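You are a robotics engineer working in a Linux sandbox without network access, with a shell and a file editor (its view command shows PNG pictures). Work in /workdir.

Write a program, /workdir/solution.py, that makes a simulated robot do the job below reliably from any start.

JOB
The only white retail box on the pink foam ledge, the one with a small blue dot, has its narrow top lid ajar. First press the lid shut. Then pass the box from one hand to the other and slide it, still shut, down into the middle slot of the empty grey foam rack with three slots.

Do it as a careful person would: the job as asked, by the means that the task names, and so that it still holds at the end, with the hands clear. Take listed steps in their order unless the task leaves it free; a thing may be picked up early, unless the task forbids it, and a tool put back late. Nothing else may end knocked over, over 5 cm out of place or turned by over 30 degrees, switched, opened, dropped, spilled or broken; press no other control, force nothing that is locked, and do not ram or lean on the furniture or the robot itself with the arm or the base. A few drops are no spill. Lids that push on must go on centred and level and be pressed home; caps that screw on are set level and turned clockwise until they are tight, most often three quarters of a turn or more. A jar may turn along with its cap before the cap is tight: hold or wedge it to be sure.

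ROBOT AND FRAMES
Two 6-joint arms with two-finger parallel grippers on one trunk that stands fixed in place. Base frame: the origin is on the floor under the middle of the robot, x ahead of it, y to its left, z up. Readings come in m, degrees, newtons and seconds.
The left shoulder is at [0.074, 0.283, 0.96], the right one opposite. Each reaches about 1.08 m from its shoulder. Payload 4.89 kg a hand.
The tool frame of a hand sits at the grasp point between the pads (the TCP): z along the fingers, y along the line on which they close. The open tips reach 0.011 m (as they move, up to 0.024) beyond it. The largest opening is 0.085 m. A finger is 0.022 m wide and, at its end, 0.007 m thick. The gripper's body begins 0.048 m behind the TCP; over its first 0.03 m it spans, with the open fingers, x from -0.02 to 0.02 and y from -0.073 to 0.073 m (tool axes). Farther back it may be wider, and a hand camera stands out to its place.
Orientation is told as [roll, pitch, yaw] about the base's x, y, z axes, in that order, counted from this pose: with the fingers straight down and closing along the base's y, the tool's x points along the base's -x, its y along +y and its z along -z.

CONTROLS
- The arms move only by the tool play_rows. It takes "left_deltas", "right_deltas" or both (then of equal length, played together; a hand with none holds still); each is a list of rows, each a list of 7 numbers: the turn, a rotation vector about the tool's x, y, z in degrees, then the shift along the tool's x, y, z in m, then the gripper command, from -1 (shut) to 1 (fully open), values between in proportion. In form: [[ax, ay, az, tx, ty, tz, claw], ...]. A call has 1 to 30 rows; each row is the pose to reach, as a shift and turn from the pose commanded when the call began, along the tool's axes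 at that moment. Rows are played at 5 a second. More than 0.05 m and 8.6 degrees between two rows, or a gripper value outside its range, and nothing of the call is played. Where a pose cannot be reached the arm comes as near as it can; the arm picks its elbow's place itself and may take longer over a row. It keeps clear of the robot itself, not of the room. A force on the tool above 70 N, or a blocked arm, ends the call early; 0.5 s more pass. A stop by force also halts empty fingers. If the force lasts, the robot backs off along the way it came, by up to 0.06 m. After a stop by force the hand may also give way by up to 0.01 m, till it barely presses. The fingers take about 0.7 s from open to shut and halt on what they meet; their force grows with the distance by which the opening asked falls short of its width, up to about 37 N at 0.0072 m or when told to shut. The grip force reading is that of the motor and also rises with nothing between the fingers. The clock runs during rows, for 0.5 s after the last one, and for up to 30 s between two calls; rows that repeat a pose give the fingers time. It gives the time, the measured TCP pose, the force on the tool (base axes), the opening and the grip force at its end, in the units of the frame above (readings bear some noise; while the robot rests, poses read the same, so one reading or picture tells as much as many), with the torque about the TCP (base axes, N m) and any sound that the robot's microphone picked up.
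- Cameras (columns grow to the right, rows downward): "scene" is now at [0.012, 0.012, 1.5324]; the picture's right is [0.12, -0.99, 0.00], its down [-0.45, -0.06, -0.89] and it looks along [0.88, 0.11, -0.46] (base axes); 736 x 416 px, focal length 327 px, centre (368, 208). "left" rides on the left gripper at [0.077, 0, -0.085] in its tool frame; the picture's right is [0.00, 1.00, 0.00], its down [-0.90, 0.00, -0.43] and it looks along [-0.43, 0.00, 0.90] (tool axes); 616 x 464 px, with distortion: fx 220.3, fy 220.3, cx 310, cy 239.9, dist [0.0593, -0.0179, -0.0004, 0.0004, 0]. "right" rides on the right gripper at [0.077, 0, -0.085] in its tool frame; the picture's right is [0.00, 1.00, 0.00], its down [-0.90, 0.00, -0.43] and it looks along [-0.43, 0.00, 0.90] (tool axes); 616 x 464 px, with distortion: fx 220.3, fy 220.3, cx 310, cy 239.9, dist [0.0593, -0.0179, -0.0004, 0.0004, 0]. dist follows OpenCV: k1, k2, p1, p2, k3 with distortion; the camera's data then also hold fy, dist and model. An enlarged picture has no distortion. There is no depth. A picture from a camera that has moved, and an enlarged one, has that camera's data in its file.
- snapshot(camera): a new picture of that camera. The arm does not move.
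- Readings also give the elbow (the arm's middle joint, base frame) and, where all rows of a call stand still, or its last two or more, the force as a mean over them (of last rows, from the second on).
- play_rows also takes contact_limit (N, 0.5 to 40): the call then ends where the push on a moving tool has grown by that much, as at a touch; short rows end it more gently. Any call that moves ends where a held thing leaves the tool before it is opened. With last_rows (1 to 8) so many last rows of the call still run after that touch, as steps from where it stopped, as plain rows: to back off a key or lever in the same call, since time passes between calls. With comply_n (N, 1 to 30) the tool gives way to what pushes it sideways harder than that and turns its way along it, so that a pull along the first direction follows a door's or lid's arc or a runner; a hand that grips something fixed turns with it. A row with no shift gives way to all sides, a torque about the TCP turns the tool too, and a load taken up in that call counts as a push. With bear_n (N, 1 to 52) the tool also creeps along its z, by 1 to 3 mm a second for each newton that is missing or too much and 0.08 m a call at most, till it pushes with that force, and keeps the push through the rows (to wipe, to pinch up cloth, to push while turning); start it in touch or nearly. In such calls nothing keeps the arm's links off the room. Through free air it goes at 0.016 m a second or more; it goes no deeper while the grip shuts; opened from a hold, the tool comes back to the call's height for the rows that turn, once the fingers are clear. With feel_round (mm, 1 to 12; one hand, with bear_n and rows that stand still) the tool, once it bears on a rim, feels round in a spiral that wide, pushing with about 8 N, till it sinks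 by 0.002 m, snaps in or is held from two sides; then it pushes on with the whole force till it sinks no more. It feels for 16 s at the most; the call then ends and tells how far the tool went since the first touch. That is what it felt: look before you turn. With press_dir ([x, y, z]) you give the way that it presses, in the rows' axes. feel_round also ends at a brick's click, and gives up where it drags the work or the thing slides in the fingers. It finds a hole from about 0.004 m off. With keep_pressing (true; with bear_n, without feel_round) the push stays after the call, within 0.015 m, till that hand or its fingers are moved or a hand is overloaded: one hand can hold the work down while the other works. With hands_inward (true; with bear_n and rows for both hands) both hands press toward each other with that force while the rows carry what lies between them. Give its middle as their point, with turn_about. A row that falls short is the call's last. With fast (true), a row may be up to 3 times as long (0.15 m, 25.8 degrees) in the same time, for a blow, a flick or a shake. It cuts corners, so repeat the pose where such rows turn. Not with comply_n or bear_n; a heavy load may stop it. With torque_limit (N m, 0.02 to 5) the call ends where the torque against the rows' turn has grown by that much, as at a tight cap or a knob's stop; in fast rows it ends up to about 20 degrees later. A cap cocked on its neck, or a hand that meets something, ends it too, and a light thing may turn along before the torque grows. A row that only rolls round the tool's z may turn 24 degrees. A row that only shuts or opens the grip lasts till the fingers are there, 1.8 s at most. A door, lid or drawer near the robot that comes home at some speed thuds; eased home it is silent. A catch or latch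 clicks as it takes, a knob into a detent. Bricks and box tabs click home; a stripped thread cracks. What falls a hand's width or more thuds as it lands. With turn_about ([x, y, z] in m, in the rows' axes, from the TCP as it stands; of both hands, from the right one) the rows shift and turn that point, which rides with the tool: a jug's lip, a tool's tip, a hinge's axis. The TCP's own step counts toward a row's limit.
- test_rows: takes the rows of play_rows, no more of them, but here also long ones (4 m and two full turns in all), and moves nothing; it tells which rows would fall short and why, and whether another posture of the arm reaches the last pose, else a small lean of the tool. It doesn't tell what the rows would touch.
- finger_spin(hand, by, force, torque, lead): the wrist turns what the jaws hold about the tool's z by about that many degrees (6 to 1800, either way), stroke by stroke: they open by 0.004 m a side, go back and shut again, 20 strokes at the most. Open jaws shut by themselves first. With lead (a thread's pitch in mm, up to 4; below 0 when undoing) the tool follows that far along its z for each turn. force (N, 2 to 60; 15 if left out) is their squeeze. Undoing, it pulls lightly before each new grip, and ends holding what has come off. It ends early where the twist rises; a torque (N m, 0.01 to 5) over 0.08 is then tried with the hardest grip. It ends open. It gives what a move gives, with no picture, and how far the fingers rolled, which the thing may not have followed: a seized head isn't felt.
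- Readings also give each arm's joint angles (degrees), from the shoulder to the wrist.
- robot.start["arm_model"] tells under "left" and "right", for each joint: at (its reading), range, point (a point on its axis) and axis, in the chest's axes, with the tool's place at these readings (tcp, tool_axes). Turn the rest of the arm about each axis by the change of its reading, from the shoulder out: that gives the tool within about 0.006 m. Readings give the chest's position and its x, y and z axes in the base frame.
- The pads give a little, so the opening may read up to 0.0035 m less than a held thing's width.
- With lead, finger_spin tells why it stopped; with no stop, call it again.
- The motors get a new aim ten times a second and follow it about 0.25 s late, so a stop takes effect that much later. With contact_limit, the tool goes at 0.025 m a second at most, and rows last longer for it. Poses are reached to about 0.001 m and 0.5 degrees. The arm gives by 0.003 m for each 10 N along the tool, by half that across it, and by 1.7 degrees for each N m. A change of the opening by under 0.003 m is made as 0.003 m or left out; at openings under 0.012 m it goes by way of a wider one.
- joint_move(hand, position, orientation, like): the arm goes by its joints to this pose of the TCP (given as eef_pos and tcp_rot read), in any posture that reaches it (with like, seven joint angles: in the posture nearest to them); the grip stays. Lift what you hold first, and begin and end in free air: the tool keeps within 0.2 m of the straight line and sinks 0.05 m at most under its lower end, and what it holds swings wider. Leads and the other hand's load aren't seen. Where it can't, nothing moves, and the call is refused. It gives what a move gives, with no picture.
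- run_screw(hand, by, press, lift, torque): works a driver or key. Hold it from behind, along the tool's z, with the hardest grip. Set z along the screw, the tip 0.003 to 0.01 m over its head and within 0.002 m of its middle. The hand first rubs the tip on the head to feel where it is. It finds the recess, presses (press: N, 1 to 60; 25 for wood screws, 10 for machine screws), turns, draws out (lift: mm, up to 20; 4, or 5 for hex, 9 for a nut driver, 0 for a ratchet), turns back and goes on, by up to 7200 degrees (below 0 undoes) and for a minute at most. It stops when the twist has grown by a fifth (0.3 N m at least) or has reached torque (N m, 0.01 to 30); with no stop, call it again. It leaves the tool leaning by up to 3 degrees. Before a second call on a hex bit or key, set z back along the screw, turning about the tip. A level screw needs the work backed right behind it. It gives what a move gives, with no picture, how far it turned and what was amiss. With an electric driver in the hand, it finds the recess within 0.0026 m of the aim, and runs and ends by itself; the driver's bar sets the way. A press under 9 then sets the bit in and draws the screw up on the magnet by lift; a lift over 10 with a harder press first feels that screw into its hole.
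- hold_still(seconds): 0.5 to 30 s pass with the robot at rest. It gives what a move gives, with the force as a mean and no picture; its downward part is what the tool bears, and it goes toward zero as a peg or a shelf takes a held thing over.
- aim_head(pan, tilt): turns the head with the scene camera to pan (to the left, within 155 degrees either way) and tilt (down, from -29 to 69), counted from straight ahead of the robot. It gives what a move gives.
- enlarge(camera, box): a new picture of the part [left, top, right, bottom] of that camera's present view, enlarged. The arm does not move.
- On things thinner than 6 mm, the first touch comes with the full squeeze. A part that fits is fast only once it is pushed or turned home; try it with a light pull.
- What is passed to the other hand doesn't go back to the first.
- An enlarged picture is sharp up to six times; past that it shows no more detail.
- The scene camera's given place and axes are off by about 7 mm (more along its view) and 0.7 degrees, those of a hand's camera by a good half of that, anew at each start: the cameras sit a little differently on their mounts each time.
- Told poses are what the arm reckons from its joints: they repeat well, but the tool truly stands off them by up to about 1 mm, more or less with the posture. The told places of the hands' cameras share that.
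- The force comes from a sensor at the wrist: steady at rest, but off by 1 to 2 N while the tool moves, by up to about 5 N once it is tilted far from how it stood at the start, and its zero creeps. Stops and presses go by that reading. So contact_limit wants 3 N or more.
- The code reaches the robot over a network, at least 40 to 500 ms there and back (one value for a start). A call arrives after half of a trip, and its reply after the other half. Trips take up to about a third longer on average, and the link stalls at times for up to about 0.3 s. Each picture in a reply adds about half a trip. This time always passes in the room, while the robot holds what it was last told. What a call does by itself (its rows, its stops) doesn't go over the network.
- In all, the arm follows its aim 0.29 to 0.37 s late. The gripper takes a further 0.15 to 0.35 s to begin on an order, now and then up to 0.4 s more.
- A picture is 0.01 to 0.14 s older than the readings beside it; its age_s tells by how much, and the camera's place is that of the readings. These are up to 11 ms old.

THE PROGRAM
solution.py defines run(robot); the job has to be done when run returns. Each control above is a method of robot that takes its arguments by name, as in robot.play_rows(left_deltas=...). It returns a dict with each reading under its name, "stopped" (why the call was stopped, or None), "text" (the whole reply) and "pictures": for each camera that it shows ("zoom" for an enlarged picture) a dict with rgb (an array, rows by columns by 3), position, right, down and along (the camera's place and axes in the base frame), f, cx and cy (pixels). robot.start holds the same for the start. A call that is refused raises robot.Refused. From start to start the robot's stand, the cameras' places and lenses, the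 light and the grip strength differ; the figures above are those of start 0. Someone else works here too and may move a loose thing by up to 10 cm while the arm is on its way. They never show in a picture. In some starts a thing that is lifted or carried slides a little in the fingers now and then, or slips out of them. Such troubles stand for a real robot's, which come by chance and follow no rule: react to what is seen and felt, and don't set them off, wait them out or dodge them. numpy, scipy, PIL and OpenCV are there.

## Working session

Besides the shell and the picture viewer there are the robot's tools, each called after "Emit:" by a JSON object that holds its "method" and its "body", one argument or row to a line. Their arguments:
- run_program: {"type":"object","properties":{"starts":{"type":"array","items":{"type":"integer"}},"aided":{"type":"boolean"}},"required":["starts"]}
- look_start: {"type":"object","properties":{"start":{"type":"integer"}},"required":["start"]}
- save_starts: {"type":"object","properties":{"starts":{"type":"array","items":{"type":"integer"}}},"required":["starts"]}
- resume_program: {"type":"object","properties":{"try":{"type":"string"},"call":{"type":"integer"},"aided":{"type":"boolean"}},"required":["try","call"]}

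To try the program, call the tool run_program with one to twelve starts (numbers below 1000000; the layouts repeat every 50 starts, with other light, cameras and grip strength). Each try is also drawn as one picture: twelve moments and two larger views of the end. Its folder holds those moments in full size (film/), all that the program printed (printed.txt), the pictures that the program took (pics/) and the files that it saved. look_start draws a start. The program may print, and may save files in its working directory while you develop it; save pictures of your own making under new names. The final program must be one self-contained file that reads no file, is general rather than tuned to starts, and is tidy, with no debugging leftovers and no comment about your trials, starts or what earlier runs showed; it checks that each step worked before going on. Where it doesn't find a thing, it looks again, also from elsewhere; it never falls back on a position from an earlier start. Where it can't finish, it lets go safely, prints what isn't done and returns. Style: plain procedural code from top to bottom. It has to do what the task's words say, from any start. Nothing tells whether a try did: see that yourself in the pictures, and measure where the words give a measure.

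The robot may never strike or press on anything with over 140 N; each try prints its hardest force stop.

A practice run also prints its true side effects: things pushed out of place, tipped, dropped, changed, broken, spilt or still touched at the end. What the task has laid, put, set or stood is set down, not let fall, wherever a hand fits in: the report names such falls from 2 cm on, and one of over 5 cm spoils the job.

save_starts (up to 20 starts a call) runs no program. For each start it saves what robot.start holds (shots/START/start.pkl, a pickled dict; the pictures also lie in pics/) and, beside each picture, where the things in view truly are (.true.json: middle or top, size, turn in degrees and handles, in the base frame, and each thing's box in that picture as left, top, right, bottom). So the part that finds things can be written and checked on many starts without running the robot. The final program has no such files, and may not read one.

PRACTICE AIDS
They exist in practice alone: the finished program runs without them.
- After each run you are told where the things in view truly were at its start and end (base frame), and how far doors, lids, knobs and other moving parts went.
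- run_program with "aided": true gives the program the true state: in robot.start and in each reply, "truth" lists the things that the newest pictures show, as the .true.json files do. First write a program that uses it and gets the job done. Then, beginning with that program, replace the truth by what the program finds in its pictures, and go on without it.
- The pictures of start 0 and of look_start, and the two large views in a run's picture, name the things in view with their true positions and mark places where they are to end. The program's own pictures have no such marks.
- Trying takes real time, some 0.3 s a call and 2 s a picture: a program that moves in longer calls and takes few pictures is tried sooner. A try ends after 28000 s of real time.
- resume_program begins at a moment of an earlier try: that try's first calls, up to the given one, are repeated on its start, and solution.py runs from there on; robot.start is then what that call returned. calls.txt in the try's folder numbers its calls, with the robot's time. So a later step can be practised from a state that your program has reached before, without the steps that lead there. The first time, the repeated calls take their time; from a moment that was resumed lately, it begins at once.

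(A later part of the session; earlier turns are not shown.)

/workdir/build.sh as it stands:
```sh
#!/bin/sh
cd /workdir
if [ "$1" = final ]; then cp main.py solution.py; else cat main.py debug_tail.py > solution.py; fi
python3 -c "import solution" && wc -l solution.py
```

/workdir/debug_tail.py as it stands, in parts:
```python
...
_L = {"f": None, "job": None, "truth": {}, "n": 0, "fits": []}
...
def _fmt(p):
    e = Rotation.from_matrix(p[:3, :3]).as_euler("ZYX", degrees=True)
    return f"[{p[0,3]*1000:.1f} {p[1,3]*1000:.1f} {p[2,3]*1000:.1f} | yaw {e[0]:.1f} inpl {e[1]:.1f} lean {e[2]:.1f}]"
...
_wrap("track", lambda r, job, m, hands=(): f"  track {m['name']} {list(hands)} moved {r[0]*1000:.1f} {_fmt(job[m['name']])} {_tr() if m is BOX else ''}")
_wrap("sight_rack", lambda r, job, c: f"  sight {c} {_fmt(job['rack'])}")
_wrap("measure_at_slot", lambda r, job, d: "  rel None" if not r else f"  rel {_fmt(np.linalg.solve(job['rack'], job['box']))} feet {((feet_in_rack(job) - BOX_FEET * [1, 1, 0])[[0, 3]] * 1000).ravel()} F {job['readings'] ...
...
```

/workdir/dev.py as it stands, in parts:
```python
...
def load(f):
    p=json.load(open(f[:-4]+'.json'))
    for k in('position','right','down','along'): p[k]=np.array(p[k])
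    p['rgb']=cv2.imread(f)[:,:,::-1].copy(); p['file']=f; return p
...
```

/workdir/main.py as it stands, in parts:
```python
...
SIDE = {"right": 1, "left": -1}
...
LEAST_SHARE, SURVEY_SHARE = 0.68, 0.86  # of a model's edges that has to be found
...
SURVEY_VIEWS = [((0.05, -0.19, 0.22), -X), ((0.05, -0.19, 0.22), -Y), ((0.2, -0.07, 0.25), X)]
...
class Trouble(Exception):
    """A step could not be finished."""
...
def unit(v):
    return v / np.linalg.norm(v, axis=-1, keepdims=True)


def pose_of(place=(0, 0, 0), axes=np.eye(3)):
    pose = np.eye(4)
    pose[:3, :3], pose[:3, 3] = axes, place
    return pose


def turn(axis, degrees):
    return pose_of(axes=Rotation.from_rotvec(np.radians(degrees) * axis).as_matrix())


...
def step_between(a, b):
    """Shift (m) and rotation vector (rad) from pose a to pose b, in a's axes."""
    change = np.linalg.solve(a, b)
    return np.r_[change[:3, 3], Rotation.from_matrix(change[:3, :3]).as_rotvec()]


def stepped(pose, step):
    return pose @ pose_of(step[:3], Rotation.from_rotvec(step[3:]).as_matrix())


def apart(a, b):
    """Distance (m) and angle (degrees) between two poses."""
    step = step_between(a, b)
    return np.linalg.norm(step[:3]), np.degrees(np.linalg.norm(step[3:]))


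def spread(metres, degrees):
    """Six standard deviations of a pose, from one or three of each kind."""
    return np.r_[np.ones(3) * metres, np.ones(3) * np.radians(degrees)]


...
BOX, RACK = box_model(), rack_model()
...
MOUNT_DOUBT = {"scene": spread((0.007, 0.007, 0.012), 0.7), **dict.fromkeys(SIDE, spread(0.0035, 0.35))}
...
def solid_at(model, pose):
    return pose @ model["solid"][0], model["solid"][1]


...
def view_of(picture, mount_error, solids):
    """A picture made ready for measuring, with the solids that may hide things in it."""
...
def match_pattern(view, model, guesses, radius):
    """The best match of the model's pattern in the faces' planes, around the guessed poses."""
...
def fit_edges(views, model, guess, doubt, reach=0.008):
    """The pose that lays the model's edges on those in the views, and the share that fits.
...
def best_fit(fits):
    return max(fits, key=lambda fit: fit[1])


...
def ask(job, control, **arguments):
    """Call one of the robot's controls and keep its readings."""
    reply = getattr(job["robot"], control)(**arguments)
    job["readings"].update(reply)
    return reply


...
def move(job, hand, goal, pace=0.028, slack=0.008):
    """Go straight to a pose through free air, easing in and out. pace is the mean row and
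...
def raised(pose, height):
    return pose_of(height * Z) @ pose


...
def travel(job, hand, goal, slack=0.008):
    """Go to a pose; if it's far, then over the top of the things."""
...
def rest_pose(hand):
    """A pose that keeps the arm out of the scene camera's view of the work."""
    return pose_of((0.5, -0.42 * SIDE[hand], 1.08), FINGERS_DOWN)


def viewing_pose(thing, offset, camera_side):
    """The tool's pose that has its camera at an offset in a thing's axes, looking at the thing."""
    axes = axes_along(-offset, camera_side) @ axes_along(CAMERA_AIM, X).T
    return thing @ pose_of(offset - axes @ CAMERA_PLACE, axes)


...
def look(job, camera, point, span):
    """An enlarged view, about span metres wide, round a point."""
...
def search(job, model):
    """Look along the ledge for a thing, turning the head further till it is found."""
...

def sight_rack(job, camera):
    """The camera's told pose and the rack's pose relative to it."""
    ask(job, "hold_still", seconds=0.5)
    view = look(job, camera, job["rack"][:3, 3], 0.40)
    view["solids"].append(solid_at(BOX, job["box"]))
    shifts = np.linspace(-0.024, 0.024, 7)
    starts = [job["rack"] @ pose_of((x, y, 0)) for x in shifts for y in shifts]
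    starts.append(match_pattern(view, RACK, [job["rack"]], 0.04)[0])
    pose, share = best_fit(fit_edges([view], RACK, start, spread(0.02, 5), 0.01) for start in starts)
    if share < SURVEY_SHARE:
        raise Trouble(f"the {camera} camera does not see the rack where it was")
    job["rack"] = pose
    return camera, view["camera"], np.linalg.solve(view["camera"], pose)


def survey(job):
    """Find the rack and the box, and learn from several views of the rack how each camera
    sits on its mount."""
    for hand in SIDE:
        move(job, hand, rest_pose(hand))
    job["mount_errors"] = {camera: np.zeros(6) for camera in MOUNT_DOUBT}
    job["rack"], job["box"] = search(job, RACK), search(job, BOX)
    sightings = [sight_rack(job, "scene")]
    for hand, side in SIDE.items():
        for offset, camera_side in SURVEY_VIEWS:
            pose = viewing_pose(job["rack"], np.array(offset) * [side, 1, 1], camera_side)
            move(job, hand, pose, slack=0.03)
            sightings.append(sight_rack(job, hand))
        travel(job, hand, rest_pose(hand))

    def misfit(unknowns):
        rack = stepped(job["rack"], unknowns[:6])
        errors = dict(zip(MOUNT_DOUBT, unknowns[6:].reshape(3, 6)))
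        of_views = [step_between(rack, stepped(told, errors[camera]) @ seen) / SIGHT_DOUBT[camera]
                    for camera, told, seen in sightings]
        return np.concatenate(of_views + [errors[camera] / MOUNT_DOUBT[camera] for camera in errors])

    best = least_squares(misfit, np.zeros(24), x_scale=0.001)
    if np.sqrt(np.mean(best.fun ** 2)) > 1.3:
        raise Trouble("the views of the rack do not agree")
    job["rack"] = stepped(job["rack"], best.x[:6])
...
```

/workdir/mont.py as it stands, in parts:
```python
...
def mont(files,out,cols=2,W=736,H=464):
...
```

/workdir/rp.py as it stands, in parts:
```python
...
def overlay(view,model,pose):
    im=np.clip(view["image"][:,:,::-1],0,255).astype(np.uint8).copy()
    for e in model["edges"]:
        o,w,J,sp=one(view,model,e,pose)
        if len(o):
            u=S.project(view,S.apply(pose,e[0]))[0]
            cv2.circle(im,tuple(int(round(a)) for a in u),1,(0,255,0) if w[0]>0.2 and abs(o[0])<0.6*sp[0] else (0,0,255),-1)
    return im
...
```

```bash
cd /workdir && cat dev.py mont.py && cat > t12.py <<'E'
import sys,glob,cv2,numpy as np, main as S, rp
from dev import load
from mont import mont
ims=[]
for d,rx,ry in (('runs/022_start5630',.866,-.1),('runs/022_start6741',.866,-.1),('runs/022_start19075',.866,-.05),('runs/022_start42346',.866,-.1)):
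    z=sorted(glob.glob(d+'/pics/*_zoom.png'))[3]
    v=S.view_of(load(z),np.zeros(6),[])
    rack=S.pose_of((rx,ry,0.7905))@S.turn(S.Z,-90)
    shifts = np.linspace(-0.024, 0.024, 7)
    fits=[S.fit_edges([v],S.RACK,rack@S.pose_of((x,y,0)),S.spread(0.02,5),0.01) for x in shifts for y in shifts]
    p,s=S.best_fit(fits)
    print(d,z,s,S.step_between(rack,p)*rp.U, np.round(sorted(f[1] for f in fits)[::-1][:20],2))
    ims.append((f'{d[-6:]} {s:.2f}',rp.overlay(v,S.RACK,p)))
mont(ims,'/tmp/m.png')
E
python t12.py
```

```text
import numpy as np,cv2,json,glob
from scipy.spatial.transform import Rotation as Rot
np.set_printoptions(precision=3,suppress=True,linewidth=170)
def load(f):
    p=json.load(open(f[:-4]+'.json'))
    for k in('position','right','down','along'): p[k]=np.array(p[k])
    p['rgb']=cv2.imread(f)[:,:,::-1].copy(); p['file']=f; return p
OFF={0:(0,0),1:(-0.05,0.05),2:(-0.1,0),3:(-0.05,0)}
def T(R,p):
    M=np.eye(4);M[:3,:3]=R;M[:3,3]=p;return M
def rz(d): return Rot.from_euler('z',d,degrees=True).as_matrix()
def true_box(l): return T(rz(-72),np.array([0.906,0.158,0.8125])+[*OFF[l],0])
def true_rack(l): return T(Rot.from_euler('y',4.3,degrees=True).as_matrix()@rz(-90),np.array([0.9173,-0.1,0.792])+[*OFF[l],0])
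def zooms(d): return [load(f) for f in sorted(glob.glob(d+'/pics/*zoom.png'))]
def draw(S,view,model,pose,scale=1,solids=()):
    im=np.clip(view['image'][:,:,::-1],0,255).astype(np.uint8).copy()
    im=cv2.resize(im,None,fx=scale,fy=scale,interpolation=cv2.INTER_CUBIC)
    P=S.apply(pose,model['edges'][:,0]); v=S.visible(view,P,[S.solid_at(model,pose)])
    for u in S.project(view,P[v])[0]: 
        a=((u+.5)*scale-.5).round().astype(int); cv2.circle(im,tuple(map(int,a)),1,(0,255,0),-1)
    return im
def seg_res(S,view,model,pose,reach=0.0015):
    """mean offset (mm, along the sample's outward direction) for each edge sample"""
    out={}
    E=model['edges']; key=[(tuple(np.round(e[1],2)),tuple(np.round((e[0]-e[1]*(e[0]@e[1]))*1000,1))) for e in E]
    for k in dict.fromkeys(key):
        m=dict(model); m['edges']=E[[i for i,a in enumerate(key) if a==k]]
        o,w,J,s=S.find_edges(view,m,pose,reach)
        if (w>0.3).sum()>=min(3,len(m['edges'])):
            g=J[w>0.3,:3]; out[k]=(o[w>0.3],g)
    return out
import sys,cv2,numpy as np,os
def mont(files,out,cols=2,W=736,H=464):
    ims=[]
    for f in files:
        im=cv2.imread(f) if isinstance(f,str) else f[1]
        name=f if isinstance(f,str) else f[0]
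        s=min(W/im.shape[1],H/im.shape[0]); im=cv2.resize(im,None,fx=s,fy=s,interpolation=cv2.INTER_AREA) if s!=1 else im
        c=np.zeros((H,W,3),np.uint8); c[:im.shape[0],:im.shape[1]]=im[:H,:W]
        cv2.putText(c,name[-34:],(3,14),0,0.45,(0,255,255),1); ims.append(c)
    while len(ims)%cols: ims.append(np.zeros((H,W,3),np.uint8))
    cv2.imwrite(out,np.vstack([np.hstack(ims[i:i+cols]) for i in range(0,len(ims),cols)]))
if __name__=='__main__':
    import glob
    d=sys.argv[1]; mont([glob.glob(f'{d}/pics/{int(n):03d}_*.png')[0] for n in sys.argv[2:]],'/tmp/m.png')
runs/022_start5630 runs/022_start5630/pics/019_zoom.png 0.9818181818181818 [-0.91  8.66 -2.45 -4.15 -0.05 -0.14] [0.98 0.98 0.98 0.74 0.74 0.73 0.73 0.71 0.58 0.45 0.44 0.42 0.41 0.41 0.4  0.39 0.39 0.39 0.39 0.38]
runs/022_start6741 runs/022_start6741/pics/019_zoom.png 0.9984423676012462 [ 2.49  0.66 10.23 -3.99  0.   -0.28] [1.   1.   1.   1.   1.   1.   1.   1.   1.   0.76 0.76 0.76 0.76 0.76 0.76 0.75 0.75 0.75 0.75 0.62]
runs/022_start19075 runs/022_start19075/pics/019_zoom.png 0.9864864864864865 [-2.25  5.76 -4.84 -4.38 -0.25  0.56] [0.99 0.99 0.99 0.74 0.74 0.73 0.64 0.64 0.64 0.56 0.51 0.51 0.5  0.5  0.47 0.46 0.45 0.44 0.44 0.43]
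runs/022_start42346 runs/022_start42346/pics/019_zoom.png 1.0 [-1.24  5.4   3.09 -4.07 -0.02  0.11] [1.   1.   1.   1.   1.   0.75 0.75 0.75 0.74 0.74 0.56 0.56 0.54 0.53 0.49 0.47 0.44 0.43 0.43 0.43]
```

View /tmp/m.png

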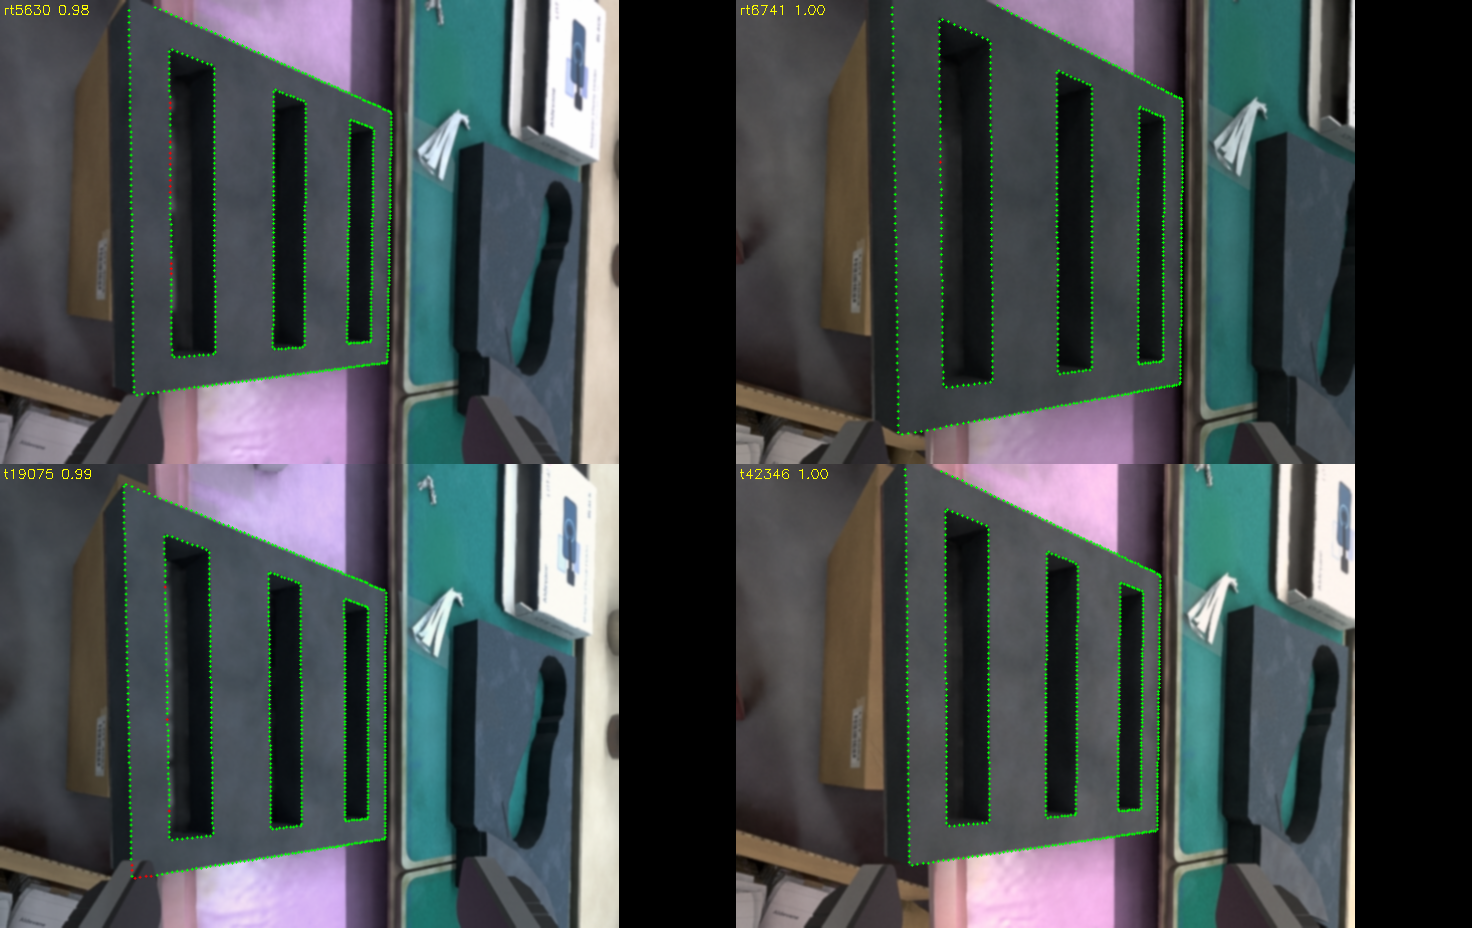

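```bash
cd /workdir && cat > t13.py <<'E'
"""collect for all runs: scene estimate of the rack, and the first hand views"""
import sys,glob,cv2,os,pickle,numpy as np, main as S, rp
from dev import load
def zs(d): return sorted(glob.glob(d+'/pics/*_zoom.png'),key=lambda s:int(s.split('/')[-1].split('_')[0]))
def best(v,rack):
    shifts = np.linspace(-0.018, 0.018, 5)
    return S.best_fit(S.fit_edges([v],S.RACK,rack@S.pose_of((x,y,z)),S.spread(0.02,5),0.01) for x in shifts for y in shifts for z in (-.012,0,.012))
LAY={0:(.9173,-.1),1:(.8673,-.05),2:(.8173,-.1),3:(.8673,-.1)}
out={}
for d in sorted(glob.glob('runs/02[12]_*')):
    n=int(d.split('start')[1]); z=zs(d)
    rack=S.pose_of((*LAY[n%50%4],0.792))@S.turn(S.Z,-90)@S.turn(S.X,-4.3)
    vs,vh=[S.view_of(load(f),np.zeros(6),[]) for f in z[2:4]]
    ps,ss=best(vs,rack); ph,sh=best(vh,rack)
    print(n,f'{ss:.2f} {sh:.2f}','scene->hand',S.step_between(ps,ph)*rp.U,flush=True)
    out[d]=(ps,ph,z[3])
pickle.dump(out,open('/tmp/first.pkl','wb'))
E
time python t13.py
```

```text
100 1.00 1.00 scene->hand [ -7.73 -15.2    3.    -0.2    0.1    0.14]
101 1.00 1.00 scene->hand [10.24 -4.34  5.94  0.18 -0.43  0.48]
102 1.00 0.99 scene->hand [13.54 -9.31  8.7   0.5  -0.22 -0.93]
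103 1.00 0.99 scene->hand [-11.17 -12.39   4.15  -0.15   0.22   0.17]
104 1.00 1.00 scene->hand [ 6.44  2.63  2.66  0.61 -0.92  0.23]
105 1.00 0.98 scene->hand [  5.25 -15.98   3.17  -0.77  -0.56   0.05]
106 1.00 1.00 scene->hand [ 7.01  4.37  0.29  0.32 -0.31  0.3 ]
107 1.00 0.99 scene->hand [-18.57  -1.41   4.65   0.05   0.16   0.58]
108 1.00 1.00 scene->hand [-2.47 -9.85 13.42  0.25 -0.31  0.25]
109 1.00 1.00 scene->hand [ 4.76  4.22  3.75  0.15  0.61 -0.59]
110 1.00 0.99 scene->hand [11.39  0.9  -2.95  0.15  0.19 -0.19]
111 1.00 0.99 scene->hand [-13.4   -6.46  12.74   0.14   0.66   0.12]
1215 1.00 0.99 scene->hand [ 3.53 -5.76  9.8   0.19  0.26 -0.53]
19075 1.00 0.99 scene->hand [  4.3   -1.68 -23.6   -0.54  -0.38   0.2 ]
20188 0.56 0.71 scene->hand [ -0.18 -17.9   -3.78  -0.63  -0.26   0.02]
2317 1.00 1.00 scene->hand [-0.72 11.1  -2.17  0.37  0.41 -0.44]
31299 0.74 0.72 scene->hand [19.28 -8.29  4.15 -0.13 -0.97 -0.36]
3422 1.00 1.00 scene->hand [22.37 21.91 -3.33  0.55 -0.64 -0.82]
42346 1.00 0.64 scene->hand [ -3.9  -57.96   1.4    0.32   0.15  -0.04]
4526 1.00 1.00 scene->hand [ 9.63  7.53 17.66  0.49  0.13 -0.48]
5630 0.62 0.62 scene->hand [ -5.87  -0.59 -19.96  -0.45   0.29   0.3 ]
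6741 0.65 0.76 scene->hand [10.93  8.44 21.75  1.91 -0.12  0.01]
7853 1.00 0.97 scene->hand [-16.13   0.17   0.77  -0.21   0.74   0.28]
8964 1.00 0.99 scene->hand [-12.92   7.94   2.21  -0.12   1.     0.08]
real	1m8.697s
user	1m8.752s
sys	0m0.096s
```

```bash
cd /workdir && cat > t13.py <<'E'
"""collect for all runs: fits of the rack in the survey views"""
import sys,glob,cv2,os,pickle,numpy as np, main as S, rp
from dev import load
def zs(d): return sorted(glob.glob(d+'/pics/*_zoom.png'),key=lambda s:int(s.split('/')[-1].split('_')[0]))
def best(v,racks):
    out=[]
    for rack in racks:
        sight=rack[:3,3]-v['camera'][:3,3]
        for k in np.linspace(-.1,.1,5):
            out.append(S.fit_edges([v],S.RACK,S.match_pattern(v,S.RACK,[S.pose_of(k*sight)@rack],0.06)[0],S.spread(0.02,5),0.01))
        out.append(S.fit_edges([v],S.RACK,rack,S.spread(0.02,5),0.01))
    return S.best_fit(out)
LAY=[(.9173,-.1),(.8673,-.05),(.8173,-.1),(.8673,-.1)]
racks=[S.pose_of((*l,0.792))@S.turn(S.Z,-90)@S.turn(S.X,-4.3) for l in LAY]
out=[]
for d in sorted(glob.glob('runs/02[12]_*')):
    n=int(d.split('start')[1]); z=zs(d)
    vs,vh=[S.view_of(load(f),np.zeros(6),[]) for f in z[2:4]]
    ps,ss=best(vs,racks); ph,sh=best(vh,racks)
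    print(n,f'{ss:.2f} {sh:.2f}','scene->hand',S.step_between(ps,ph)*rp.U,flush=True)
    out.append((n,ps,ph,z[3]))
pickle.dump(out,open('/tmp/first.pkl','wb'))
E
time python t13.py
```

```text
100 1.00 1.00 scene->hand [ -7.73 -15.13   2.95  -0.2    0.1    0.14]
101 1.00 1.00 scene->hand [10.24 -4.28  5.9   0.18 -0.43  0.48]
102 1.00 0.99 scene->hand [13.55 -9.25  8.65  0.5  -0.22 -0.93]
103 1.00 0.99 scene->hand [-11.17 -12.35   4.12  -0.15   0.21   0.17]
104 1.00 1.00 scene->hand [ 6.45  2.73  2.59  0.61 -0.93  0.23]
105 1.00 0.98 scene->hand [  5.25 -15.94   3.14  -0.77  -0.56   0.05]
106 1.00 1.00 scene->hand [ 7.01  4.43  0.25  0.33 -0.31  0.3 ]
107 1.00 0.99 scene->hand [-18.56  -1.31   4.57   0.06   0.16   0.58]
108 1.00 1.00 scene->hand [-2.47 -9.85 13.42  0.25 -0.31  0.25]
109 1.00 1.00 scene->hand [ 4.76  4.29  3.7   0.16  0.61 -0.59]
110 1.00 0.99 scene->hand [11.39  0.92 -2.97  0.15  0.19 -0.19]
111 1.00 0.99 scene->hand [-13.4   -6.4   12.69   0.14   0.66   0.12]
1215 1.00 0.99 scene->hand [ 3.54 -5.69  9.75  0.2   0.26 -0.53]
19075 1.00 0.99 scene->hand [  4.31  -1.52 -23.71  -0.54  -0.38   0.2 ]
20188 1.00 0.98 scene->hand [ -0.18 -17.76  -4.73  -0.76  -0.11   0.12]
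2317 1.00 1.00 scene->hand [-0.71 11.17 -2.21  0.37  0.41 -0.44]
31299 1.00 0.94 scene->hand [19.15 -9.12  5.   -0.16 -1.   -0.39]
3422 1.00 1.00 scene->hand [22.38 21.96 -3.36  0.55 -0.64 -0.82]
42346 1.00 1.00 scene->hand [-3.83 12.32  1.72  0.33  0.22  0.01]
4526 1.00 1.00 scene->hand [ 9.63  7.54 17.65  0.49  0.13 -0.48]
5630 1.00 0.98 scene->hand [ -6.29  -0.63 -20.49  -0.5    0.38   0.4 ]
6741 1.00 1.00 scene->hand [ 3.7  -6.06 32.39  1.25 -0.27 -0.21]
7853 1.00 0.97 scene->hand [-16.12   0.23   0.73  -0.21   0.73   0.28]
8964 1.00 0.99 scene->hand [-12.91   7.99   2.17  -0.11   1.     0.08]
real	0m31.267s
user	0m31.335s
sys	0m0.076s
```

```bash
cd /workdir && cat > t14.py <<'E'
import sys,glob,pickle,time,numpy as np, main as S, rp
from dev import load
from multiprocessing import Pool
import cv2; cv2.setNumThreads(1)
def zs(d): return sorted(glob.glob(d+'/pics/*_zoom.png'),key=lambda s:int(s.split('/')[-1].split('_')[0]))
F=pickle.load(open('/tmp/first.pkl','rb'))
fit=lambda v,p: S.fit_edges([v],S.RACK,p,S.spread(0.02,5),0.01)
def A(v,g):
    sh=np.linspace(-.024,.024,7)
    return S.best_fit([fit(v,g@S.pose_of((x,y,0))) for x in sh for y in sh]+[fit(v,S.match_pattern(v,S.RACK,[g],0.04)[0])])
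def B(v,g):
    return S.best_fit(fit(v,S.match_pattern(v,S.RACK,[S.raised(g,h)],0.1)[0]) for h in np.linspace(-.06,.06,13))
def C(v,g):
    out=[]
    for h in np.linspace(-.06,.06,13):
        m=S.match_pattern(v,S.RACK,[S.raised(g,h)],0.1)[0]
        out+=[fit(v,m@S.pose_of(k*S.SLOT_PITCH*S.Y)) for k in (-1,0,1)]
    return S.best_fit(out)
def D(v,g):
    sight=S.unit(g[:3,3]-v['camera'][:3,3])
    return S.best_fit(fit(v,S.match_pattern(v,S.RACK,[S.pose_of(h*sight)@g],0.06)[0]) for h in np.linspace(-.06,.06,13))
def job(a):
    i,k=a
    n,ps,ph,z=F[i]; d=z.split('/pics')[0]
    if k and n in (5630,6741,19075): return []
    v=S.view_of(load(zs(d)[3+k]),np.zeros(6),[])
    true,s=C(v,ph)
    rng=np.random.default_rng(i*10+k); res=[]
    for _ in range(4 if k==0 else 1):
        e=rng.normal(size=6)*S.spread(0.02 if k==0 else 0.008,1); g=S.stepped(true,e); r=[]
        for m in (A,B,C,D):
            p,sh=m(v,g); r.append((S.apart(p,true)[0]<0.002, sh))
        res.append((n,k,s,e[:3]*1000,r))
    return res
with Pool(2) as P: R=sum(P.map(job,[(i,k) for i in range(len(F)) for k in range(6)],1),[])
for k in range(6):
    r=[x for x in R if x[1]==k]
    print('view',k,len(r),'min true share',round(min(x[2] for x in r),2),'ok',np.sum([[y[0] for y in x[4]] for x in r],axis=0),
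      'max wrong share',[round(max([0]+[x[4][m][1] for x in r if not x[4][m][0]]),2) for m in range(4)])
E
time python t14.py
```

```text
view 0 96 min true share 0.94 ok [76 96 96 96] max wrong share [np.float64(0.74), 0, 0, 0]
view 1 21 min true share 0.98 ok [21 21 21 21] max wrong share [0, 0, 0, 0]
view 2 21 min true share 0.61 ok [17 17 18 17] max wrong share [np.float64(0.98), np.float64(0.98), np.float64(0.98), np.float64(0.98)]
view 3 21 min true share 0.95 ok [21 21 21 21] max wrong share [0, 0, 0, 0]
view 4 21 min true share 0.97 ok [20 21 21 21] max wrong share [np.float64(0.57), 0, 0, 0]
view 5 21 min true share 0.97 ok [21 21 21 21] max wrong share [0, 0, 0, 0]
real	5m44.296s
user	11m20.936s
sys	0m0.314s
```

```bash
cd /workdir && cp main.py main_v1.py && python - <<'E'
s=open('main.py').read()
old=s[s.index('def sight_rack(job, camera):'):s.index('    def misfit(unknowns):')]
new='''def sight_rack(job, camera):
    """The camera, its told pose and the rack's pose relative to it, if it sees the rack clearly.
    The search is wide, since the cameras' mounts are not known yet."""
    ask(job, "hold_still", seconds=0.5)
    view = look(job, camera, job["rack"][:3, 3], 0.40)
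    view["solids"].append(solid_at(BOX, job["box"]))
    shifts = np.linspace(-0.024, 0.024, 7)
    starts = [job["rack"] @ pose_of((x, y, 0)) for x in shifts for y in shifts]
    starts += [match_pattern(view, RACK, [raised(job["rack"], height)], 0.1)[0]
               for height in np.linspace(-0.06, 0.06, 13)]
    pose, share = best_fit(fit_edges([view], RACK, start, spread(0.02, 5), 0.01) for start in starts)
    if share < SURVEY_SHARE:
        return None
    job["rack"] = pose
    return camera, view["camera"], np.linalg.solve(view["camera"], pose)


def gather_sightings(job):
    """Look at the rack with the scene camera and from several sides with each hand's camera."""
    sightings = [sight_rack(job, "scene")]
    for hand, side in SIDE.items():
        for offset, camera_side in SURVEY_VIEWS:
            pose = viewing_pose(job["rack"], np.array(offset) * [side, 1, 1], camera_side)
            move(job, hand, pose, slack=0.03)
            sightings.append(sight_rack(job, hand))
        travel(job, hand, rest_pose(hand))
    sightings = [sighting for sighting in sightings if sighting]
    cameras = [camera for camera, _, _ in sightings]
    if "scene" not in cameras or any(cameras.count(hand) < 2 for hand in SIDE):
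        raise Trouble("the rack is not seen clearly from enough sides")
    return sightings


def survey(job):
    """Find the rack and the box, and learn from several views of the rack how each camera
    sits on its mount."""
    for hand in SIDE:
        move(job, hand, rest_pose(hand))
    job["mount_errors"] = {camera: np.zeros(6) for camera in MOUNT_DOUBT}
    job["rack"], job["box"] = search(job, RACK), search(job, BOX)
    sightings = gather_sightings(job)

'''
open('main.py','w').write(s.replace(old,new))
d=open('debug_tail.py').read()
d=d.replace('''f"  sight {c} {_fmt(job['rack'])}")''','''f"  sight {c} {bool(r)} best {max(_L['fits'][-62:])} {_fmt(job['rack'])}")''')
open('debug_tail.py','w').write(d)
E
./build.sh && awk 'length>104' main.py | wc -l
```

```text
1093 solution.py
0
```

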